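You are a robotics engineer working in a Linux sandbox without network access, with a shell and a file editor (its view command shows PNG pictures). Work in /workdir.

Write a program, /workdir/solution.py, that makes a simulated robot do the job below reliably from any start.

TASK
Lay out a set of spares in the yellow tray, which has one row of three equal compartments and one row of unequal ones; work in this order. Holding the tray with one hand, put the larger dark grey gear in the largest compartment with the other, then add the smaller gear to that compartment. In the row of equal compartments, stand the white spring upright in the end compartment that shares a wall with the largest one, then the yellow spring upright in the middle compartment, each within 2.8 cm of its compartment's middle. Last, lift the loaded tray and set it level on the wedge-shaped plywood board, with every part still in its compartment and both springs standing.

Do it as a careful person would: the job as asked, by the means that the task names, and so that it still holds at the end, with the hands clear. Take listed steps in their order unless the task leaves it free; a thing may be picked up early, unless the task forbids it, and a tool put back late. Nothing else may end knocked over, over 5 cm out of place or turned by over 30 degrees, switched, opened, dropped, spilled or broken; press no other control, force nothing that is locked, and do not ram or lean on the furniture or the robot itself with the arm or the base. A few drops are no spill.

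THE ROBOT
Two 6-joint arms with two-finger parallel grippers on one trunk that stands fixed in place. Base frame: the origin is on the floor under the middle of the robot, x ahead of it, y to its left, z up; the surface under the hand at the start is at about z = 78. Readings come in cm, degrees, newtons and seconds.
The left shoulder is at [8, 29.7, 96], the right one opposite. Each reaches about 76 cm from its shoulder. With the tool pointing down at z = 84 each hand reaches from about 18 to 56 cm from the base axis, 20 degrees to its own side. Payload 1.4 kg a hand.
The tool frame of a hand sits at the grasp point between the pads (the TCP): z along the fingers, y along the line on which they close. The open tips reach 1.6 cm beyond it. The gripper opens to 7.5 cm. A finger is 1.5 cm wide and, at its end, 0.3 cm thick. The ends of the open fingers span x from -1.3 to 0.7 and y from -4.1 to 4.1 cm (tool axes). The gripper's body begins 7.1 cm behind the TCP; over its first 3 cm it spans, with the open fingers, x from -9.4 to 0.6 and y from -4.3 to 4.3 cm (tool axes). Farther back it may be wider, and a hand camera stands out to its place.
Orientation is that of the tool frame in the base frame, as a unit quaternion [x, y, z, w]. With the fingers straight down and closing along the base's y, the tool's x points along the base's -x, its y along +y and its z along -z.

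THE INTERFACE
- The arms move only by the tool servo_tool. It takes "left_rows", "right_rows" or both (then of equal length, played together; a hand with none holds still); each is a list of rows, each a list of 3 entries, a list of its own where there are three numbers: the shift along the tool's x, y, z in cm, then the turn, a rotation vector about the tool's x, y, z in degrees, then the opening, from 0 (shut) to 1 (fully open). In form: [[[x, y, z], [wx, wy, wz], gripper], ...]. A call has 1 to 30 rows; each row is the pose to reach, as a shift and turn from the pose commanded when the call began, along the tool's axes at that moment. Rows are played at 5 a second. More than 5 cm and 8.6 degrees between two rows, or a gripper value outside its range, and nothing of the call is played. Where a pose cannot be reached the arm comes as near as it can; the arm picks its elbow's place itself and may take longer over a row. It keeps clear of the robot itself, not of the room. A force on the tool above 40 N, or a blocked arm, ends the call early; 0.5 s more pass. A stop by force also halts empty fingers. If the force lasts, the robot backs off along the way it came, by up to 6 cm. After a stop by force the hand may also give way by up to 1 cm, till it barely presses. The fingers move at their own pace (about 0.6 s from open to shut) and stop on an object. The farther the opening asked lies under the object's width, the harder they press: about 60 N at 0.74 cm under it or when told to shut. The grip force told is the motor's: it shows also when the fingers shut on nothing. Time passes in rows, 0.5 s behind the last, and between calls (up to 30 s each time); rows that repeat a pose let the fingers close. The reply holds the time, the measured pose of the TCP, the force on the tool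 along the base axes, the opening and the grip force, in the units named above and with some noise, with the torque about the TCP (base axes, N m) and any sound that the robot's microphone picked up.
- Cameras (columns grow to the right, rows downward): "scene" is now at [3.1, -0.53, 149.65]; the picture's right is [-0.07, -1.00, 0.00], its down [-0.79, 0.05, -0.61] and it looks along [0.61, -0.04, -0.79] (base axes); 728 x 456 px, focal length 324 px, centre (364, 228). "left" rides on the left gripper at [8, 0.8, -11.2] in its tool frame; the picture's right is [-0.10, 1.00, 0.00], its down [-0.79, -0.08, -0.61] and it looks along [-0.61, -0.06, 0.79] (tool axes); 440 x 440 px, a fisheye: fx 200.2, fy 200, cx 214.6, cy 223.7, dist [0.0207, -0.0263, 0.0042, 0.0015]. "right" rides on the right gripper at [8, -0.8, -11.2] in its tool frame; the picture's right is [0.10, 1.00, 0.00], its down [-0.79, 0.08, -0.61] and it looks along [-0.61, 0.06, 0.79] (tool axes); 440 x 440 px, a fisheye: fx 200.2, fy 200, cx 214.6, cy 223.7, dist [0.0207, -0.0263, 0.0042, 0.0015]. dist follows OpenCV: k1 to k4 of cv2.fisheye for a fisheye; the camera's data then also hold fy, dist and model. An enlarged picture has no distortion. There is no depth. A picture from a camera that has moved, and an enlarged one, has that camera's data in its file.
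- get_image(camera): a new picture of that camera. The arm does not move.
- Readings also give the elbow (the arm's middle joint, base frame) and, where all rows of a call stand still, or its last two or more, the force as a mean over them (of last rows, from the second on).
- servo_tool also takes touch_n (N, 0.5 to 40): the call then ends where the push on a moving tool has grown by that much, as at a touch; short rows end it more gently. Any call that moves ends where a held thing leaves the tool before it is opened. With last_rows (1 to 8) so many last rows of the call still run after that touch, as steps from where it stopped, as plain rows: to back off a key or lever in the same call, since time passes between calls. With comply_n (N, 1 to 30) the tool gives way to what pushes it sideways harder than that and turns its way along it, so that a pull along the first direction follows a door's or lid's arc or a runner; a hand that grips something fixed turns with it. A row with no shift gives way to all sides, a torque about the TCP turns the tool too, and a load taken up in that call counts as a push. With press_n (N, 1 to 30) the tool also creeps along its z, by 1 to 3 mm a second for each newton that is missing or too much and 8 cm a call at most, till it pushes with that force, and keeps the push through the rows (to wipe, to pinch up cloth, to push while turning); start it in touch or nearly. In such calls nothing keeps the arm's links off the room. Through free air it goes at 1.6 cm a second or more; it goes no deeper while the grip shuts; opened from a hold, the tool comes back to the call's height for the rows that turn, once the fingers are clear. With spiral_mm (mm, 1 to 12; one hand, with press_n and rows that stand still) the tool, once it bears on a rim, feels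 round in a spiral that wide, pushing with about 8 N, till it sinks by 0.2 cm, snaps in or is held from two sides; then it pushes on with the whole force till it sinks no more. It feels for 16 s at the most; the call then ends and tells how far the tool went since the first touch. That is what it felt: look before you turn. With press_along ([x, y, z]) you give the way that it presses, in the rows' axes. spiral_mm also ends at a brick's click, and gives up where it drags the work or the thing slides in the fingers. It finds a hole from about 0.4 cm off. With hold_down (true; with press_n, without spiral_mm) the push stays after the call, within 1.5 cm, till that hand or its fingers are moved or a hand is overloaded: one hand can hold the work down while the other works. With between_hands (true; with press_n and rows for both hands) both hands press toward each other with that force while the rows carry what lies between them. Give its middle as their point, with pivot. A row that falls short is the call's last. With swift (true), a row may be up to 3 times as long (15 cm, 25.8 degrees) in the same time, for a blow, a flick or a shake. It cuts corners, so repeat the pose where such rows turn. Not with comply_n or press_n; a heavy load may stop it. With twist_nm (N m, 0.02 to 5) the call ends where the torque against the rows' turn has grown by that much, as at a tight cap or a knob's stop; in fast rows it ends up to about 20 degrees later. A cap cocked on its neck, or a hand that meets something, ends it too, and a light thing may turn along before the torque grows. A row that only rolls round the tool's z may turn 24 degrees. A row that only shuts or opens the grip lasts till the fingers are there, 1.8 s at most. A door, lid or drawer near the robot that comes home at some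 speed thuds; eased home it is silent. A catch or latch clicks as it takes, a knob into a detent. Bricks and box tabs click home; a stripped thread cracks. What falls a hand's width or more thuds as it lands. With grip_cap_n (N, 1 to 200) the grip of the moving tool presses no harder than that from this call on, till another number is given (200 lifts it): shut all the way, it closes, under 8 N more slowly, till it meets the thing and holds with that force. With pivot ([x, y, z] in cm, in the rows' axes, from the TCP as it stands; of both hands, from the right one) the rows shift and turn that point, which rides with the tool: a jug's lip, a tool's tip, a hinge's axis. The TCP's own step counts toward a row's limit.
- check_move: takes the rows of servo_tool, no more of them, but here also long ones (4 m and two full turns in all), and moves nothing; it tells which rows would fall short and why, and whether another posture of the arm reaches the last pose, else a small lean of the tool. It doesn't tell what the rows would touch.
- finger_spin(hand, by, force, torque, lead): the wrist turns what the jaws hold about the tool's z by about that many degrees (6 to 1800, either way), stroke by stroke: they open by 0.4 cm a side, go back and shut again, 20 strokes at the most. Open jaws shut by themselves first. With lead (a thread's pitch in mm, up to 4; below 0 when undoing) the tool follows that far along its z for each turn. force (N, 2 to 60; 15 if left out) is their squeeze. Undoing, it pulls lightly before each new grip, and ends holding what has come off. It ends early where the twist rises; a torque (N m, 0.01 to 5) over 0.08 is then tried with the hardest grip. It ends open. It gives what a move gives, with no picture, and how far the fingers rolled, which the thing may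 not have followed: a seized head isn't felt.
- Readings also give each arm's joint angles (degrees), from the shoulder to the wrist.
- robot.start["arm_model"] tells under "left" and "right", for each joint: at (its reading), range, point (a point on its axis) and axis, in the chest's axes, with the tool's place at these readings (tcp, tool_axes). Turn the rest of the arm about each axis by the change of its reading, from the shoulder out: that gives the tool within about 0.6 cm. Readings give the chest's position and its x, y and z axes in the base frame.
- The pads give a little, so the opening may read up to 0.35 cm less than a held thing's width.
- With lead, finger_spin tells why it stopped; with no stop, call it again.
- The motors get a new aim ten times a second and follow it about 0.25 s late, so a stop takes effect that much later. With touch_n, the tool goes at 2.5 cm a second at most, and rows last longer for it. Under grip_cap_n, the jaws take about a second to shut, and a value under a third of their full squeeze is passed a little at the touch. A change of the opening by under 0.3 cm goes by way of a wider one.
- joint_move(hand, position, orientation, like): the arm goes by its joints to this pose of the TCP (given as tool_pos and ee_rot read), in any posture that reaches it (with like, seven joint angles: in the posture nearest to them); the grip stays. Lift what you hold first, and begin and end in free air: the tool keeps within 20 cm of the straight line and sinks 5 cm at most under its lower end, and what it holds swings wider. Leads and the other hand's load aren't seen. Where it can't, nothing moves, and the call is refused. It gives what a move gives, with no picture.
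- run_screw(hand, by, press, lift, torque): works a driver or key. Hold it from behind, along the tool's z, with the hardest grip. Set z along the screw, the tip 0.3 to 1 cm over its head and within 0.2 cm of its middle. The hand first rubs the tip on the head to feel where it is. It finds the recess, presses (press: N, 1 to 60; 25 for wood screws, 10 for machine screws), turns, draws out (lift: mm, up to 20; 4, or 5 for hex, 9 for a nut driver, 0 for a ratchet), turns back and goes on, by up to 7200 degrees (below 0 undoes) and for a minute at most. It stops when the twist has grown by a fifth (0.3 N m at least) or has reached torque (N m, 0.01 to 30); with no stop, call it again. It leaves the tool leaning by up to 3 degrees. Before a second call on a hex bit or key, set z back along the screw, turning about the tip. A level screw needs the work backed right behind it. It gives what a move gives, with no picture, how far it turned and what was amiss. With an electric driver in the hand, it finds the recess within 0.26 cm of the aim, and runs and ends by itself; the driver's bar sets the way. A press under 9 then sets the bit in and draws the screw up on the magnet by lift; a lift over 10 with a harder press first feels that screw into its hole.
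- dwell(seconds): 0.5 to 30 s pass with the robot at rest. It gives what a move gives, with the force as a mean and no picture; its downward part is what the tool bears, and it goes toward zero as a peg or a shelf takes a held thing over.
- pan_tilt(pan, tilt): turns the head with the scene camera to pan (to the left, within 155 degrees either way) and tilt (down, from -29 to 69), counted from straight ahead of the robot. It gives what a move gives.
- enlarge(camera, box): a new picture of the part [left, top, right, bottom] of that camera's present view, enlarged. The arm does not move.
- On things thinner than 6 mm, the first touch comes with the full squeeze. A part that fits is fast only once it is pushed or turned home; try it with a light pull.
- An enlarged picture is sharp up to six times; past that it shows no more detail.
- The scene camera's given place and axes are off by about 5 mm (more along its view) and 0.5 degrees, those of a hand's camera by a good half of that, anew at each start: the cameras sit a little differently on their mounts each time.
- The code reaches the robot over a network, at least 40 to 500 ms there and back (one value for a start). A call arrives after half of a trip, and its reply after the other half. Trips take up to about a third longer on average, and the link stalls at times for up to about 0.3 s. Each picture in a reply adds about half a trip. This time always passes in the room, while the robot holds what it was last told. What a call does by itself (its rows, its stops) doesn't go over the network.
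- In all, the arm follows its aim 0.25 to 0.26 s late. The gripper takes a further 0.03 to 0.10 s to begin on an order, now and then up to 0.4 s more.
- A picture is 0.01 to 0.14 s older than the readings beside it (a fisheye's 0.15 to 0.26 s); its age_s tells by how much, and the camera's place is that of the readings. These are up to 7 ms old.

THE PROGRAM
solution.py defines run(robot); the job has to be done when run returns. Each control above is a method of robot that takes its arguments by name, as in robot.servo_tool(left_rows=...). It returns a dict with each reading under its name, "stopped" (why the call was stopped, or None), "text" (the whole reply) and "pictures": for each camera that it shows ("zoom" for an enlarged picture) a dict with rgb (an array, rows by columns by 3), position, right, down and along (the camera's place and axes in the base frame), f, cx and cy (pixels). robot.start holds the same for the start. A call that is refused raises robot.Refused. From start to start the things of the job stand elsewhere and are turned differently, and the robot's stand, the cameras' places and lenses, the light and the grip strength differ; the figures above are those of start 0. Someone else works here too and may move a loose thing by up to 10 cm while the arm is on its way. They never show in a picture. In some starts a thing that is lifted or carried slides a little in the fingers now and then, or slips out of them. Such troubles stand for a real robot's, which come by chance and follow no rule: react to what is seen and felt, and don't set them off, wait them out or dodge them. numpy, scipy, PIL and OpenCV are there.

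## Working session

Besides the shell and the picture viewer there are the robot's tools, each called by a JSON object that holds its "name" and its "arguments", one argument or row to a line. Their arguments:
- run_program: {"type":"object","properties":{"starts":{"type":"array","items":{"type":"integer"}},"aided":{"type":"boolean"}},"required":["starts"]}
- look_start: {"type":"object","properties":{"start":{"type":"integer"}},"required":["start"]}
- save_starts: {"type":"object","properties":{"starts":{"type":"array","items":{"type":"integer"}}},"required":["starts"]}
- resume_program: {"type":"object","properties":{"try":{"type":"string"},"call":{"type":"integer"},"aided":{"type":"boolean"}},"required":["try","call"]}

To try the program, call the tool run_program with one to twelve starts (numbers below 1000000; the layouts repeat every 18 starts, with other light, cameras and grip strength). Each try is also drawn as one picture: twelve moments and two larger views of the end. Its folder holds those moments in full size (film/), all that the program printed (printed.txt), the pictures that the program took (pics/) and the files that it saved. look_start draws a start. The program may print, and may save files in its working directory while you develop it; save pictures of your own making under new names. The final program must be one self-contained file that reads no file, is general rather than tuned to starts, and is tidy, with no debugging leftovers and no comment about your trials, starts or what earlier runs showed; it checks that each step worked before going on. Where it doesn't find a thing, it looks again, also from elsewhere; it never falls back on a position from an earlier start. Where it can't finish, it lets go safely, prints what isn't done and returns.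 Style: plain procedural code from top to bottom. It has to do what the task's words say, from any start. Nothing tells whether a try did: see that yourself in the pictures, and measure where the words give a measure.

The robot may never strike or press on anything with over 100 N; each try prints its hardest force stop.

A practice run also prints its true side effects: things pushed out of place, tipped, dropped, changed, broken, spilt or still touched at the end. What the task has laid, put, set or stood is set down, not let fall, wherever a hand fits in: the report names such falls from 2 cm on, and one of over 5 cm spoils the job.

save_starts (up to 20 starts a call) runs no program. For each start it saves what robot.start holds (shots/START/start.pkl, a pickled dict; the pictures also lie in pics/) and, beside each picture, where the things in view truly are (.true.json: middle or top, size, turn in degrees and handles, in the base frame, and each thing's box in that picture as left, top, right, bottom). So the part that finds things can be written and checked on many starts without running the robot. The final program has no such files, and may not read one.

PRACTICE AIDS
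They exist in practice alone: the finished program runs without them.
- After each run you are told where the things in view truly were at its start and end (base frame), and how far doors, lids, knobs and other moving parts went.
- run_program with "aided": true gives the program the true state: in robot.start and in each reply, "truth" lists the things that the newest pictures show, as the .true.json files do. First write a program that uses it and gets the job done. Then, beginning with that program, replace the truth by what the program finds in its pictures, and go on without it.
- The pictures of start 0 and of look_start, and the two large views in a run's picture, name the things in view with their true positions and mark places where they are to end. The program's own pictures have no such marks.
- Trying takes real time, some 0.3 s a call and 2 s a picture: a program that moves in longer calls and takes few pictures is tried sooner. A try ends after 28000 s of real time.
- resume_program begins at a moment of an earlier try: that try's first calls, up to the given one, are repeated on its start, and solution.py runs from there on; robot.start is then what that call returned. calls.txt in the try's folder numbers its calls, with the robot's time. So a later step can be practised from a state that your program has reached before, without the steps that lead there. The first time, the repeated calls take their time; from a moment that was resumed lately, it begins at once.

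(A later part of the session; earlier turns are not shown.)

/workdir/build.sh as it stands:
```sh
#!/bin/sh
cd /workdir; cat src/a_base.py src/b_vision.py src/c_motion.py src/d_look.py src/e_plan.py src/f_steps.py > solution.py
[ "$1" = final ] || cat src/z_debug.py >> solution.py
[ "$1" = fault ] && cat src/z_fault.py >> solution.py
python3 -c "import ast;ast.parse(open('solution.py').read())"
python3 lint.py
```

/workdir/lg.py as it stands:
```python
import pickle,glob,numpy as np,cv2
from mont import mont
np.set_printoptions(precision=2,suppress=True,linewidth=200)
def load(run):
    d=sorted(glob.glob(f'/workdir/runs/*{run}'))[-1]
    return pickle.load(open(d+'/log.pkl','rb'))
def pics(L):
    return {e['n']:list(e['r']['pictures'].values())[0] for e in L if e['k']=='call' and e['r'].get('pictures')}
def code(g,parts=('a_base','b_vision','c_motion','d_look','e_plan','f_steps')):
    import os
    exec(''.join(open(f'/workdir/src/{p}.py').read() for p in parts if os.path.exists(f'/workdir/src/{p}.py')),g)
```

{"name": "run_program", "arguments": {
  "starts": [36,37,38,39,40,41,50,51,52,53],
  "aided": true
}}

```text
start 36: the program ran to its end; ended at 449 s after 224 calls; force stops 0; side effects: none; picture: runs/023_start36/film.png
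truly, at the start (base frame, cm): pinion gear middle [34.6, 7.9, 78.7], turned 13.0 degrees; parts tray middle [54.1, 19.7, 79.5], turned -151.0 degrees; parts tray large compartment top [49.1, 20.6, 78.2], turned -151.0 degrees; pinion gear middle [56.3, 34.3, 78.7], turned -122.0 degrees; shock spring middle [50.5, 37.4, 80.2], turned 88.0 degrees; parts tray top [54.1, 19.7, 78.4], turned -151.0 degrees; shock spring middle [40.5, 41.3, 80.2], turned -156.0 degrees; plywood offcut middle [41.5, -21.9, 78.4], turned 19.0 degrees; insulating tape middle [46.0, 49.7, 78.9], turned -90.0 degrees
truly, at the end (base frame, cm): pinion gear middle [38.8, -16.2, 79.9], turned -94.0 degrees; parts tray middle [42.3, -21.6, 80.3], turned 151.0 degrees; parts tray large compartment top [40.4, -16.9, 79.0], turned 151.0 degrees; pinion gear middle [42.7, -18.1, 79.9], turned -142.0 degrees; shock spring middle [36.0, -22.0, 81.4], turned 63.0 degrees; parts tray top [42.3, -21.6, 79.2], turned 151.0 degrees; shock spring middle [40.4, -24.4, 81.4], turned 167.0 degrees; plywood offcut middle [41.5, -21.9, 78.4], turned 19.0 degrees; insulating tape middle [46.0, 49.7, 78.9], turned -90.0 degrees; marker pen middle [42.0, -88.0, 78.9], turned -70.0 degrees
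truly, parts that move: rear left body pad turns from -12 (shut) to 12 (open) degrees: -0 at the start, -0 to -0 on the way, -0 at the end; front left steering knuckle turns from -18 (shut) to 18 (open) degrees: 0 at the start, 0 to 0 on the way, 0 at the end; motor fan rotor turns from 0 (shut) to 360 (open) degrees: 0 at the start, 0 to 0 on the way, 0 at the end; front left wheel hub turns from 0 (shut) to 360 (open) degrees: -0 at the start, -0 to -0 on the way, -0 at the end; front left body pad turns from -12 (shut) to 12 (open) degrees: -0 at the start, -0 to -0 on the way, -0 at the end; rear left wheel hub turns from 0 (shut) to 360 (open) degrees: 0 at the start, 0 to 0 on the way, 0 at the end
Looking again, as the larger gear has slipped out.
Done: the loaded tray stands on the board.

start 37: the program ran to its end; ended at 539 s after 320 calls; force stops 0; side effects: none; picture: runs/023_start37/film.png
truly, at the start (base frame, cm): pinion gear middle [45.9, -19.6, 78.7], turned -100.0 degrees; parts tray middle [59.6, -15.0, 79.5], turned 65.0 degrees; parts tray large compartment top [64.1, -12.8, 78.2], turned 65.0 degrees; pinion gear middle [49.3, 12.0, 78.7], turned -85.0 degrees; shock spring middle [49.6, 3.0, 80.2], turned 51.0 degrees; parts tray top [59.6, -15.0, 78.4], turned 65.0 degrees; shock spring middle [43.3, -0.3, 80.2], turned 172.0 degrees; plywood offcut middle [52.0, -48.1, 78.4], turned 74.0 degrees; insulating tape middle [51.0, 26.5, 78.9], turned -90.0 degrees
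truly, at the end (base frame, cm): pinion gear middle [55.3, -50.8, 79.9], turned -143.0 degrees; parts tray middle [52.0, -47.4, 80.3], turned 10.0 degrees; parts tray large compartment top [56.4, -49.9, 79.0], turned 10.0 degrees; pinion gear middle [57.6, -49.8, 79.9], turned 112.0 degrees; shock spring middle [56.2, -43.6, 81.4], turned -61.0 degrees; parts tray top [52.0, -47.4, 79.2], turned 10.0 degrees; shock spring middle [51.5, -44.1, 81.4], turned 70.0 degrees; plywood offcut middle [52.0, -48.1, 78.4], turned 74.0 degrees
truly, parts that move: motor fan rotor turns from 0 (shut) to 360 (open) degrees: 0 at the start, 0 to 0 on the way, 0 at the end; rear left body pad turns from -12 (shut) to 12 (open) degrees: -0 at the start, -0 to -0 on the way, -0 at the end; front left steering knuckle turns from -18 (shut) to 18 (open) degrees: 0 at the start, 0 to 0 on the way, 0 at the end; rear left wheel hub turns from 0 (shut) to 360 (open) degrees: 0 at the start, 0 to 0 on the way, 0 at the end; front left wheel hub turns from 0 (shut) to 360 (open) degrees: -0 at the start, -0 to -0 on the way, -0 at the end; front left body pad turns from -12 (shut) to 12 (open) degrees: -0 at the start, -0 to -0 on the way, -0 at the end
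Looking again, as the larger gear has slipped out.
Looking again, as the larger gear has slipped out.
Done: the loaded tray stands on the board.

start 38: the program ran to its end; ended at 416 s after 262 calls; force stops 0; side effects: none; picture: runs/023_start38/film.png
truly, at the start (base frame, cm): pinion gear middle [58.9, -23.9, 78.7], turned 107.0 degrees; parts tray middle [48.9, -10.6, 79.5], turned -9.0 degrees; parts tray large compartment top [52.3, -14.4, 78.2], turned -9.0 degrees; shock spring middle [59.9, 16.1, 80.2], turned -77.0 degrees; parts tray top [48.9, -10.6, 78.4], turned -9.0 degrees; shock spring middle [43.3, 6.8, 80.2], turned -152.0 degrees; plywood offcut middle [56.6, -43.1, 78.4], turned 3.0 degrees; insulating tape middle [51.0, 21.9, 78.9], turned -90.0 degrees
truly, at the end (base frame, cm): pinion gear middle [55.0, -36.9, 79.9], turned 114.0 degrees; parts tray middle [57.5, -43.1, 80.3], turned 140.0 degrees; parts tray large compartment top [56.6, -38.2, 79.0], turned 140.0 degrees; pinion gear middle [58.1, -39.8, 79.9], turned -152.0 degrees; shock spring middle [51.9, -42.3, 81.4], turned -100.0 degrees; parts tray top [57.5, -43.1, 79.2], turned 140.0 degrees; shock spring middle [55.6, -45.6, 81.4], turned -145.0 degrees; plywood offcut middle [56.6, -43.1, 78.4], turned 3.0 degrees
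truly, parts that move: front left steering knuckle turns from -18 (shut) to 18 (open) degrees: 0 at the start, 0 to 0 on the way, 0 at the end; motor fan rotor turns from 0 (shut) to 360 (open) degrees: 0 at the start, 0 to 0 on the way, 0 at the end; rear left wheel hub turns from 0 (shut) to 360 (open) degrees: 0 at the start, 0 to 0 on the way, 0 at the end; rear left body pad turns from -12 (shut) to 12 (open) degrees: -0 at the start, -0 to -0 on the way, -0 at the end; front left body pad turns from -12 (shut) to 12 (open) degrees: -0 at the start, -0 to -0 on the way, -0 at the end; front left wheel hub turns from 0 (shut) to 360 (open) degrees: -0 at the start, -0 to -0 on the way, -0 at the end; left battery strap turns from 0 (shut) to 100 (open) degrees: -0 at the start, -0 to -0 on the way, -0 at the end
Looking again, as the tray is not where it should be.
Done: the loaded tray stands on the board.

start 39: the program ran to its end; ended at 379 s after 220 calls; force stops 0; side effects: none; picture: runs/023_start39/film.png
truly, at the start (base frame, cm): pinion gear middle [49.8, -26.7, 78.7], turned -73.0 degrees; parts tray middle [53.7, -9.1, 79.5], turned -117.0 degrees; parts tray large compartment top [49.1, -11.1, 78.2], turned -117.0 degrees; pinion gear middle [59.8, 11.5, 78.7], turned 72.0 degrees; shock spring middle [56.8, 20.8, 80.2], turned 149.0 degrees; parts tray top [53.7, -9.1, 78.4], turned -117.0 degrees; shock spring middle [52.8, 13.3, 80.2], turned 124.0 degrees; plywood offcut middle [55.9, -45.8, 78.4], turned 155.0 degrees; insulating tape middle [51.0, 30.6, 78.9], turned -90.0 degrees
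truly, at the end (base frame, cm): pinion gear middle [59.3, -40.7, 79.9], turned -93.0 degrees; parts tray middle [55.2, -45.5, 80.3], turned 80.0 degrees; parts tray large compartment top [59.0, -42.2, 79.0], turned 80.0 degrees; pinion gear middle [60.3, -43.9, 80.1], turned -127.0 degrees; shock spring middle [52.7, -40.0, 81.4], turned 34.0 degrees; parts tray top [55.2, -45.5, 79.2], turned 80.0 degrees; shock spring middle [52.0, -45.1, 81.4], turned 19.0 degrees; plywood offcut middle [55.9, -45.8, 78.4], turned 155.0 degrees; marker pen middle [47.0, -83.0, 78.9], turned -70.0 degrees
truly, parts that move: rear left body pad turns from -12 (shut) to 12 (open) degrees: -0 at the start, -0 to -0 on the way, -0 at the end; rear left wheel hub turns from 0 (shut) to 360 (open) degrees: 0 at the start, 0 to 0 on the way, 0 at the end; front left steering knuckle turns from -18 (shut) to 18 (open) degrees: 0 at the start, 0 to 0 on the way, 0 at the end; motor fan rotor turns from 0 (shut) to 360 (open) degrees: 0 at the start, 0 to 0 on the way, 0 at the end; front left wheel hub turns from 0 (shut) to 360 (open) degrees: -0 at the start, -0 to -0 on the way, -0 at the end; front left body pad turns from -12 (shut) to 12 (open) degrees: -0 at the start, -0 to -0 on the way, -0 at the end; left battery strap turns from 0 (shut) to 100 (open) degrees: -0 at the start, -0 to -0 on the way, -0 at the end
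Done: the loaded tray stands on the board.

start 40: the program ran to its end; ended at 531 s after 255 calls; force stops 0; side effects: none; picture: runs/023_start40/film.png
truly, at the start (base frame, cm): pinion gear middle [39.4, -0.5, 78.7], turned -77.0 degrees; parts tray middle [45.8, 14.6, 79.5], turned 52.0 degrees; parts tray large compartment top [50.7, 15.7, 78.2], turned 52.0 degrees; pinion gear middle [44.9, 38.0, 78.7], turned 27.0 degrees; shock spring middle [60.8, 19.8, 80.2], turned -148.0 degrees; parts tray top [45.8, 14.6, 78.4], turned 52.0 degrees; shock spring middle [57.4, 32.4, 80.2], turned -112.0 degrees; plywood offcut middle [49.0, -24.0, 78.4], turned 152.0 degrees; insulating tape middle [51.0, 46.3, 78.9], turned -90.0 degrees
truly, at the end (base frame, cm): pinion gear middle [52.4, -18.7, 79.9], turned -140.0 degrees; parts tray middle [48.4, -23.8, 80.3], turned 81.0 degrees; parts tray large compartment top [52.2, -20.5, 79.0], turned 81.0 degrees; pinion gear middle [51.8, -22.9, 79.9], turned -89.0 degrees; shock spring middle [46.2, -18.5, 81.4], turned 144.0 degrees; parts tray top [48.4, -23.8, 79.2], turned 81.0 degrees; shock spring middle [45.2, -23.2, 81.4], turned 175.0 degrees; plywood offcut middle [49.0, -24.0, 78.4], turned 152.0 degrees; insulating tape middle [51.0, 46.3, 78.9], turned -90.0 degrees
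truly, parts that move: front left steering knuckle turns from -18 (shut) to 18 (open) degrees: 0 at the start, 0 to 0 on the way, 0 at the end; rear left body pad turns from -12 (shut) to 12 (open) degrees: -0 at the start, -0 to -0 on the way, -0 at the end; motor fan rotor turns from 0 (shut) to 360 (open) degrees: 0 at the start, 0 to 0 on the way, 0 at the end; front left body pad turns from -12 (shut) to 12 (open) degrees: -0 at the start, -0 to -0 on the way, -0 at the end; front left wheel hub turns from 0 (shut) to 360 (open) degrees: -0 at the start, -0 to -0 on the way, -0 at the end; left battery strap turns from 0 (shut) to 100 (open) degrees: -0 at the start, -0 to -0 on the way, -0 at the end; rear left wheel hub turns from 0 (shut) to 360 (open) degrees: 0 at the start, 0 to 0 on the way, 0 at the end
Looking again, as the tray is not where it should be.
Looking again, as the tray has slipped out.
Looking again, as the larger gear has slipped out.
Done: the loaded tray stands on the board.

start 41: the program ran to its end; ended at 390 s after 251 calls; force stops 0; side effects: none; picture: runs/023_start41/film.png
truly, at the start (base frame, cm): pinion gear middle [51.0, -15.0, 78.7], turned -90.0 degrees; parts tray middle [53.8, -2.5, 79.5], turned 22.0 degrees; parts tray large compartment top [58.6, -4.1, 78.2], turned 22.0 degrees; shock spring middle [54.9, 13.2, 80.2], turned -54.0 degrees; parts tray top [53.8, -2.5, 78.4], turned 22.0 degrees; shock spring middle [46.8, 27.0, 80.2], turned 51.0 degrees; plywood offcut middle [58.0, -34.5, 78.4], turned 158.0 degrees; insulating tape middle [56.0, 35.3, 78.9], turned -90.0 degrees
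truly, at the end (base frame, cm): pinion gear middle [61.3, -31.2, 79.9], turned -68.0 degrees; parts tray middle [57.2, -34.2, 80.3], turned 91.0 degrees; parts tray large compartment top [60.3, -30.2, 79.0], turned 91.0 degrees; pinion gear middle [59.7, -29.1, 79.9], turned 128.0 degrees; shock spring middle [53.7, -29.0, 81.4], turned -54.0 degrees; parts tray top [57.2, -34.2, 79.2], turned 91.0 degrees; shock spring middle [53.9, -34.6, 81.4], turned -10.0 degrees; plywood offcut middle [58.0, -34.5, 78.4], turned 158.0 degrees
truly, parts that move: front left steering knuckle turns from -18 (shut) to 18 (open) degrees: 0 at the start, 0 to 0 on the way, 0 at the end; front left wheel hub turns from 0 (shut) to 360 (open) degrees: -0 at the start, -0 to -0 on the way, -0 at the end; rear left wheel hub turns from 0 (shut) to 360 (open) degrees: 0 at the start, 0 to 0 on the way, 0 at the end; rear left body pad turns from -12 (shut) to 12 (open) degrees: -0 at the start, -0 to -0 on the way, -0 at the end; motor fan rotor turns from 0 (shut) to 360 (open) degrees: 0 at the start, 0 to 0 on the way, 0 at the end; left battery strap turns from 0 (shut) to 100 (open) degrees: -0 at the start, -0 to -0 on the way, -0 at the end
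Looking again, as the tray is not where it should be.
Done: the loaded tray stands on the board.

start 50: the program ran to its end; ended at 452 s after 217 calls; force stops 0; side effects: none; picture: runs/023_start50/film.png
truly, at the start (base frame, cm): pinion gear middle [46.0, -7.6, 78.7], turned -90.0 degrees; parts tray middle [52.1, 4.0, 79.5], turned 18.0 degrees; parts tray large compartment top [56.8, 2.2, 78.2], turned 18.0 degrees; pinion gear middle [54.2, 33.6, 78.7], turned -26.0 degrees; shock spring middle [61.1, 32.5, 80.2], turned -100.0 degrees; parts tray top [52.1, 4.0, 78.4], turned 18.0 degrees; shock spring middle [45.9, 17.7, 80.2], turned -136.0 degrees; plywood offcut middle [43.0, -33.2, 78.4], turned 1.0 degrees; insulating tape middle [51.0, 42.6, 78.9], turned -90.0 degrees
truly, at the end (base frame, cm): pinion gear middle [42.2, -26.8, 79.9], turned -136.0 degrees; parts tray middle [43.5, -33.1, 80.3], turned 130.0 degrees; parts tray large compartment top [43.5, -28.1, 79.0], turned 130.0 degrees; pinion gear middle [45.4, -29.6, 79.9], turned -61.0 degrees; shock spring middle [38.1, -31.5, 81.4], turned -155.0 degrees; parts tray top [43.5, -33.1, 79.2], turned 130.0 degrees; shock spring middle [41.2, -35.4, 81.4], turned -154.0 degrees; plywood offcut middle [43.0, -33.2, 78.4], turned 1.0 degrees
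truly, parts that move: front left steering knuckle turns from -18 (shut) to 18 (open) degrees: 0 at the start, 0 to 0 on the way, 0 at the end; motor fan rotor turns from 0 (shut) to 360 (open) degrees: 0 at the start, 0 to 0 on the way, 0 at the end; front left wheel hub turns from 0 (shut) to 360 (open) degrees: -0 at the start, -0 to -0 on the way, -0 at the end; rear left wheel hub turns from 0 (shut) to 360 (open) degrees: 0 at the start, 0 to 0 on the way, 0 at the end; front left body pad turns from -12 (shut) to 12 (open) degrees: -0 at the start, -0 to -0 on the way, -0 at the end; rear left body pad turns from -12 (shut) to 12 (open) degrees: -0 at the start, -0 to -0 on the way, -0 at the end; left battery strap turns from 0 (shut) to 100 (open) degrees: -0 at the start, -0 to -0 on the way, -0 at the end
Done: the loaded tray stands on the board.

start 51: the program ran to its end; ended at 489 s after 274 calls; force stops 0; side effects: none; picture: runs/023_start51/film.png
truly, at the start (base frame, cm): pinion gear middle [60.9, -17.6, 78.7], turned 7.0 degrees; parts tray middle [56.5, -3.1, 79.5], turned -129.0 degrees; parts tray large compartment top [51.6, -4.1, 78.2], turned -129.0 degrees; pinion gear middle [47.7, 18.2, 78.7], turned -117.0 degrees; shock spring middle [62.5, 28.2, 80.2], turned -32.0 degrees; parts tray top [56.5, -3.1, 78.4], turned -129.0 degrees; shock spring middle [47.2, 23.3, 80.2], turned -99.0 degrees; plywood offcut middle [57.9, -37.0, 78.4], turned -95.0 degrees; insulating tape middle [56.0, 32.3, 78.9], turned -90.0 degrees
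truly, at the end (base frame, cm): pinion gear middle [64.0, -35.8, 79.9], turned -69.0 degrees; parts tray middle [58.0, -37.9, 80.3], turned 49.0 degrees; parts tray large compartment top [63.0, -37.0, 79.0], turned 49.0 degrees; pinion gear middle [61.3, -38.8, 79.9], turned 111.0 degrees; shock spring middle [59.0, -32.0, 81.4], turned -135.0 degrees; parts tray top [58.0, -37.9, 79.2], turned 49.0 degrees; shock spring middle [55.4, -35.8, 81.4], turned 154.0 degrees; plywood offcut middle [57.9, -37.0, 78.4], turned -95.0 degrees
truly, parts that move: left battery strap turns from 0 (shut) to 100 (open) degrees: -0 at the start, -0 to -0 on the way, -0 at the end; rear left wheel hub turns from 0 (shut) to 360 (open) degrees: 0 at the start, 0 to 0 on the way, 0 at the end; rear left body pad turns from -12 (shut) to 12 (open) degrees: -0 at the start, -0 to -0 on the way, -0 at the end; motor fan rotor turns from 0 (shut) to 360 (open) degrees: 0 at the start, 0 to 0 on the way, 0 at the end; front left wheel hub turns from 0 (shut) to 360 (open) degrees: -0 at the start, -0 to -0 on the way, -0 at the end; front left steering knuckle turns from -18 (shut) to 18 (open) degrees: 0 at the start, 0 to 0 on the way, 0 at the end
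Looking again, as the larger gear has slipped out.
Done: the loaded tray stands on the board.

start 52: the program ran to its end; ended at 395 s after 211 calls; force stops 0; side effects: none; picture: runs/023_start52/film.png
truly, at the start (base frame, cm): pinion gear middle [37.3, -19.0, 78.7], turned -57.0 degrees; parts tray middle [45.5, 2.4, 79.5], turned 132.0 degrees; parts tray large compartment top [45.3, 7.4, 78.2], turned 132.0 degrees; pinion gear middle [58.6, 27.6, 78.7], turned -7.0 degrees; shock spring middle [55.7, 20.3, 80.2], turned 141.0 degrees; parts tray top [45.5, 2.4, 78.4], turned 132.0 degrees; shock spring middle [45.5, 16.0, 80.2], turned -78.0 degrees; plywood offcut middle [52.9, -33.4, 78.4], turned -171.0 degrees; insulating tape middle [46.0, 37.4, 78.9], turned -90.0 degrees
truly, at the end (base frame, cm): pinion gear middle [53.3, -27.4, 79.9], turned -71.0 degrees; parts tray middle [52.4, -33.7, 80.3], turned 110.0 degrees; parts tray large compartment top [54.0, -29.0, 79.0], turned 110.0 degrees; pinion gear middle [55.6, -31.0, 79.9], turned -60.0 degrees; shock spring middle [47.4, -29.8, 81.4], turned 83.0 degrees; parts tray top [52.4, -33.7, 79.2], turned 110.0 degrees; shock spring middle [49.4, -35.0, 81.4], turned -127.0 degrees; plywood offcut middle [52.9, -33.4, 78.4], turned -171.0 degrees; marker pen middle [42.0, -83.0, 78.9], turned -70.0 degrees; insulating tape middle [46.0, 37.4, 78.9], turned -90.0 degrees
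truly, parts that move: rear left body pad turns from -12 (shut) to 12 (open) degrees: -0 at the start, -0 to -0 on the way, -0 at the end; motor fan rotor turns from 0 (shut) to 360 (open) degrees: 0 at the start, 0 to 0 on the way, 0 at the end; front left steering knuckle turns from -18 (shut) to 18 (open) degrees: 0 at the start, 0 to 0 on the way, 0 at the end; left battery strap turns from 0 (shut) to 100 (open) degrees: -0 at the start, -0 to -0 on the way, -0 at the end; rear left wheel hub turns from 0 (shut) to 360 (open) degrees: 0 at the start, 0 to 0 on the way, 0 at the end; front left wheel hub turns from 0 (shut) to 360 (open) degrees: -0 at the start, -0 to -0 on the way, -0 at the end; front left body pad turns from -12 (shut) to 12 (open) degrees: -0 at the start, -0 to -0 on the way, -0 at the end
Looking again, as the larger gear is not where it should be.
Done: the loaded tray stands on the board.

start 53: the program ran to its end; ended at 324 s after 194 calls; force stops 0; side effects: none; picture: runs/023_start53/film.png
truly, at the start (base frame, cm): pinion gear middle [55.4, -1.4, 78.7], turned -86.0 degrees; parts tray middle [43.0, 16.0, 79.5], turned 5.0 degrees; parts tray large compartment top [47.2, 13.1, 78.2], turned 5.0 degrees; pinion gear middle [59.3, 34.4, 78.7], turned -153.0 degrees; shock spring middle [55.1, 35.2, 80.2], turned 31.0 degrees; parts tray top [43.0, 16.0, 78.4], turned 5.0 degrees; shock spring middle [53.4, 30.4, 80.2], turned 48.0 degrees; plywood offcut middle [46.6, -26.3, 78.4], turned -7.0 degrees; insulating tape middle [46.0, 45.1, 78.9], turned -90.0 degrees
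truly, at the end (base frame, cm): pinion gear middle [46.9, -19.9, 79.9], turned -99.0 degrees; parts tray middle [47.0, -26.4, 80.3], turned 120.0 degrees; parts tray large compartment top [47.8, -21.4, 79.0], turned 120.0 degrees; pinion gear middle [48.8, -23.6, 79.9], turned 155.0 degrees; shock spring middle [41.7, -23.6, 81.4], turned -36.0 degrees; parts tray top [47.0, -26.4, 79.2], turned 120.0 degrees; shock spring middle [44.2, -28.4, 81.4], turned 3.0 degrees; plywood offcut middle [46.6, -26.3, 78.4], turned -7.0 degrees; insulating tape middle [46.0, 45.1, 78.9], turned -90.0 degrees; marker pen middle [42.0, -88.0, 78.9], turned -70.0 degrees
truly, parts that move: rear left body pad turns from -12 (shut) to 12 (open) degrees: -0 at the start, -0 to -0 on the way, -0 at the end; front left wheel hub turns from 0 (shut) to 360 (open) degrees: -0 at the start, -0 to -0 on the way, -0 at the end; front left steering knuckle turns from -18 (shut) to 18 (open) degrees: 0 at the start, 0 to 0 on the way, 0 at the end; motor fan rotor turns from 0 (shut) to 360 (open) degrees: 0 at the start, 0 to 0 on the way, 0 at the end; rear left wheel hub turns from 0 (shut) to 360 (open) degrees: 0 at the start, 0 to 0 on the way, 0 at the end; front left body pad turns from -12 (shut) to 12 (open) degrees: -0 at the start, -0 to -0 on the way, -0 at the end
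Done: the loaded tray stands on the board.
```

```bash
cd /workdir && python3 rep.py 023 2>&1 | tail -40; ./build.sh final; wc solution.py; ls
```

```text
36 | Tl@22 72 66 w0.12 69 58 69 69 69 69 69 64 70 Hr@51 82 78 w0.23 68 Ll@63 89 92 w2.55 > !74:the larger gear has slipped out') | Hr@88 92 91 w0.23 72 Ll@96 81 81 w2.58 > 71 97 Sl@117 81 87 w1.77 > 85 84 Wl@138 95 90 95 90 w2.23 > 80 99 Yl@165 100 100 w2.00 > 81 74 Tr@182 88 88 87 85 w0.09 85 79 80 81 83 99 87 74 80 |
   => L(5.7,-3.0) S(1.3,-3.3) a(5.3,3.4) b(0.3,3.4) T(0.9,0.0,z2.3,t0)
37 | Tr@22 104 95 w0.10 98 98 83 87 86 97 89 88 101 Lr@49 90 93 w2.56 !60:the larger gear has slipped out') | Lr@68 94 96 w2.53 > 95 Hr@88 94 79 100 92 94 81 92 77 w0.22 62 Ll@110 98 97 w2.53 !120:the larger gear has slipped out') | Hr@135 98 93 90 92 98 86 w0.22 64 Ll@154 98 97 w2.56 > 89 97 Sl@175 93 81 w1.76 > 90 0 Wl@202 95 95 95 95 95 95 w2.27 > 86 99 Yl@237 100 100 w2.30 > 85 70 Tl@254 70 66 w0.22 54 54 53 53 54 55 55 69 Tr@278 89 90 w0.10 93 93 93 94 99 99 98 92 92 91 89 |
   => L(2.7,-3.9) S(5.1,-3.3) a(4.8,3.0) b(0.1,3.3) T(0.7,0.2,z2.3,t0)
38 | Tr@22 69 59 w0.15 62 62 61 61 60 58 61 67 Lr@50 94 95 w2.55 > 98 Hr@68 13 66 75 !71:the tray is not where it should be') | Tr@79 107 97 w0.11 101 101 101 101 101 102 87 Hr@101 102 93 w0.22 74 Ll@108 90 94 87 94 87 94 w2.55 > 72 99 Sl@145 87 84 w1.78 > 81 82 Wl@169 92 77 91 70 w2.00 > 85 100 Yl@200 100 98 w2.00 > 90 70 Tr@220 72 56 w0.22 49 51 51 53 52 49 42 42 44 69 |
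   => L(5.9,-3.1) S(1.7,-2.9) a(4.8,3.0) b(-0.2,3.1) T(0.9,-0.0,z2.3,t0)
39 | Tr@22 76 55 76 53 w0.13 60 55 60 66 64 61 53 72 Lr@51 76 83 w2.54 > 95 Hr@76 96 65 w0.23 55 Ll@83 72 74 70 74 w2.54 > 67 96 Sl@108 82 90 w1.76 > 81 73 Wl@132 92 81 w2.27 > 88 95 Yl@153 100 100 w2.29 > 88 76 Tr@170 84 noreg noreg 68 w0.11 noreg noreg 72 noreg noreg 76 86 85 87 85 83 85 83 77 85 |
   => L(5.4,-3.2) S(2.5,-4.7,t117) a(5.0,3.4) b(-0.2,3.2) T(0.8,0.0,z2.3,t0)
40 | Tl@20 35 81 42 !26:the tray is not where it should be') | Tl@34 108 99 w0.12 102 102 !45:the tray has slipped out') | Tl@53 94 77 w0.12 80 81 80 80 81 81 81 94 Ll@77 96 92 w2.58 > 96 Hr@94 101 91 w0.23 77 Ll@104 95 91 w2.53 !114:the larger gear has slipped out') | Hr@128 100 91 w0.23 74 Ll@136 96 87 w2.55 > 75 99 Sl@154 97 94 w1.77 > 90 82 Wl@181 94 86 w2.23 > 90 99 Yl@201 98 100 w2.00 > 90 77 Tr@218 94 80 w0.23 68 69 65 69 69 69 70 67 85 |
   => L(5.7,-3.2) S(1.4,-3.2) a(4.9,3.0) b(0.1,3.3) T(0.6,0.1,z2.3,t0)
41 | Tl@20 95 85 93 90 97 88 w0.10 90 77 91 90 87 91 81 97 Lr@58 98 96 w2.57 > 98 Hr@83 34 76 83 !88:the tray is not where it should be') | Hr@96 100 83 w0.23 73 Ll@104 97 94 w2.57 > 88 87 Sl@122 96 65 93 74 95 58 w1.78 > 93 65 Wl@158 94 91 95 91 94 90 w2.01 > 90 98 Yl@192 100 100 w2.01 > 99 69 Tr@209 76 86 w0.23 70 72 72 72 72 72 72 72 69 82 |
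   => L(2.9,-4.2) S(5.1,-2.6) a(5.3,3.4) b(-0.3,3.3) T(0.9,0.0,z2.3,t0)
50 | Tl@22 88 85 92 82 w0.11 88 85 85 88 93 92 99 Ll@54 97 94 w2.55 > 97 Hr@71 88 80 w0.23 65 Ll@82 97 62 w2.59 > 73 99 Sl@106 98 93 w1.76 > 81 85 Wl@127 95 95 w2.01 > 89 100 Yl@147 100 100 w2.01 > 83 71 Tr@167 97 81 97 79 97 84 w0.11 83 85 85 83 88 89 90 90 88 96 |
   => L(5.7,-3.1) S(1.5,-3.7) a(4.7,3.1) b(-0.3,3.2) T(0.5,0.1,z2.3,t0)
51 | Tr@20 80 65 82 65 w0.14 77 64 76 76 81 79 88 Tl@46 87 70 w0.14 78 64 78 77 77 65 83 Lr@71 92 93 w2.54 > 96 Ll@101 97 noreg noreg 95 w2.54 !116:the larger gear has slipped out') | Ll@125 96 95 w2.59 > 92 Hr@144 97 87 w0.22 76 Ll@154 92 86 w2.59 > 70 95 Sl@172 95 93 w1.78 > 88 77 Wl@193 95 75 w2.30 > 69 99 Yl@216 100 100 w2.30 > 89 78 Tr@233 88 89 w0.24 70 67 62 66 68 72 69 68 67 65 80 |
   => L(5.5,-3.2) S(1.5,-3.1) a(5.1,3.1) b(-0.1,3.3) T(0.9,0.2,z2.3,t0)
52 | Lr@22 90 86 w2.53 > 92 Hr@42 96 92 98 90 w0.22 75 Ll@56 0 !60:the larger gear is not where it should be') | Hr@74 88 90 96 90 w0.22 75 Ll@87 81 79 w2.55 > 76 84 Sl@105 89 58 w1.76 > 79 88 Wl@128 93 90 w2.30 > 85 100 Yl@153 100 100 w2.00 > 86 77 Tr@170 92 92 w0.11 88 79 94 83 92 96 92 91 85 92 |
   => L(5.6,-3.0) S(1.4,-3.9) a(5.4,3.4) b(-0.2,3.3) T(0.5,0.2,z2.3,t0)
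53 | Tl@22 92 83 w0.10 85 85 86 84 90 90 90 93 Ll@49 91 94 w2.56 > 79 Hr@66 90 92 w0.23 74 Ll@78 78 82 w2.59 > 71 99 Sl@96 0 0 w1.78 > 84 85 Wl@117 95 85 w2.15 > 90 100 Yl@140 98 100 w2.18 > 85 76 Tr@157 101 94 w0.10 95 98 99 99 98 99 97 92 99 |
   => L(5.7,-3.2) S(1.5,-3.0) a(-0.3,3.4) b(5.1,3.2) T(0.4,-0.1,z2.3,t0)
 1870 11648 92336 solution.py
an1.py
build.sh
cl.py
dbg.py
ds
e1.py
ed.py
fit0.py
fr.py
gh.py
hh.py
hh2.py
hs.py
kin.py
lg.py
lint.py
mk.py
mont.py
mv.py
off.py
offall.sh
pics
pv.py
reg0.py
rep.py
runs
shots
show.py
sl.py
solution.py
src
src_bak_0400
start0
sv.py
t1.py
t10.py
t11.py
t12.py
t13.py
t14.py
t15.py
t16.py
t17.py
t18.py
t19.py
t2.py
t20.py
t21.py
t22.py
t23.py
t24.py
t25.py
t26.py
t27.py
t28.py
t3.py
t30.py
t31.py
t32.py
t33.py
t34.py
t35.py
t36.py
t37.py
t38.py
t4.py
t5.py
t6.py
t7.py
t8.py
t9.py
tab.py
tp.py
tv.py
tv2.py
tv3.py
tv4.py
tv5.py
util.py
v
```

```bash
cd /workdir && cat rep.py; ls runs | tail -12; ls runs/023*53* ; 
```

```text
"""compact report of aided runs: python3 rep.py RUNPREFIX [starts]"""
from lg import *;import sys,re,os
code(globals())
def ident(L):
    """truth per call for the job's things, keyed L,S,a,b,T,B"""
    out={};last={}
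    for e in L:
        if e['k'] not in('call','start') or not e['r'].get('truth'): continue
        cur={};sp=[]
        for t in e['r']['truth']:
            if 'centre' not in t: continue
            if 'pinion' in t['name']: cur['L' if max(t['size'][:2])>2.3 else 'S']=t
            elif t['name']=='parts tray': cur['T']=t
            elif 'plyw' in t['name']: cur['B']=t
            elif 'shock spring' in t['name']: sp.append(t)
        def d(t,k):
            if k not in last: return 1.5
            c=np.array(last[k]['centre'])
            if 'T' in last and 'T' in cur:
                A,B=(level_frame(*x['T']['centre'][:2],x['T']['yaw']) for x in (last,cur))
                if outside_tray(A,c)<0: c=apply(B@np.linalg.inv(A),c)
            return norm(t['centre']-c)**.5
        if len(sp)==2: cur['a'],cur['b']=sp if d(sp[0],'a')+d(sp[1],'b')<=d(sp[1],'a')+d(sp[0],'b') else sp[::-1]
        elif sp: cur[min('ab',key=lambda k:d(sp[0],k))]=sp[0]
        last.update(cur);out[e.get('n',0)]=dict(last)
    return out
def at(TR,n): return TR[max(k for k in TR if k<=n)] if TR else {}
def verdict(t):
    if 'T' not in t: return ''
    T=level_frame(*t['T']['centre'][:2],t['T']['yaw']);o=[]
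    for k in 'LSab':
        p=apply(np.linalg.inv(T),t[k]['centre']);o.append(f"{k}({p[0]:.1f},{p[1]:.1f}"+(f",t{t[k]['tilt']}" if t[k]['tilt'] else '')+")")
    p=apply(np.linalg.inv(level_frame(*t['B']['centre'][:2],t['B']['yaw'])),t['T']['centre'])
    return ' '.join(o)+f" T({p[0]:.1f},{p[1]:.1f},z{p[2]:.1f},t{t['T']['tilt']})"
def line(L):
    o=[];TR=ident(L);depth=[]
    for e in L:
        n=e.get('name')
        if e['k']=='in':
            depth.append(n)
            if n=='survey': o.append('|')
            if n=='pick_up': o.append(f"{e['a'][2][0].upper()}{e['a'][1][0]}@{e['n']}")
            if n=='set_down': o.append('>')
            if n=='grip_tray': o.append(f"{'T' if 'move_tray' in depth else 'H'}{e['a'][1][0]}@{e['n']}")
        if e['k'] in('out','err'): depth.pop()
        if e['k']=='out' and 'survey' not in depth:
            if n in('see_part','fit_tray','see_held_part') and e['r']: o.append(f"{e['r'][1]*100:.0f}")
            if n=='register' and e['r'] is None: o.append('noreg')
            if n=='set_fingers' and e['a'][2]==0: o.append(f"w{e['state'][e['a'][1]]['width']:.2f}")
        if e['k']=='err' and (not o or not o[-1].startswith('!')): o.append(f"!{e['n']}:{e['e'][8:110]}")
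        if e['k']=='call' and any('out of reach' in k for k in e['r']): o.append(f"short@{e['n']}")
    return ' '.join(o)+'\n   => '+verdict(at(TR,1e9))
if __name__=='__main__':
    for d in sorted(glob.glob(f'runs/{sys.argv[1]}_start*'),key=lambda d:int(d.split('start')[1])):
        s=d.split('start')[1]
        if len(sys.argv)>2 and s not in sys.argv[2:]: continue
        print(s,line(pickle.load(open(d+'/log.pkl','rb'))))
022_start30
022_start31
023_start36
023_start37
023_start38
023_start39
023_start40
023_start41
023_start50
023_start51
023_start52
023_start53
calls.txt
film
film.png
log.pkl
pics
printed.txt
solution.py
```

```bash
cd /workdir && ls runs/023_start53/film runs/023_start53/pics | tail -30; cat runs/023_start53/printed.txt
```

```text
194_right.json
194_right.png
197_right.json
197_right.png
199_right.json
199_right.png
201_right.json
201_right.png
203_right.json
203_right.png
205_right.json
205_right.png
207_right.json
207_right.png
210_right.json
210_right.png
211_zoom.json
211_zoom.png
213_right.json
213_right.png
217_right.json
217_right.png
223_zoom.json
223_zoom.png
224_zoom.json
224_zoom.png
225_zoom.json
225_zoom.png
226_zoom.json
226_zoom.png
Done: the loaded tray stands on the board.
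```

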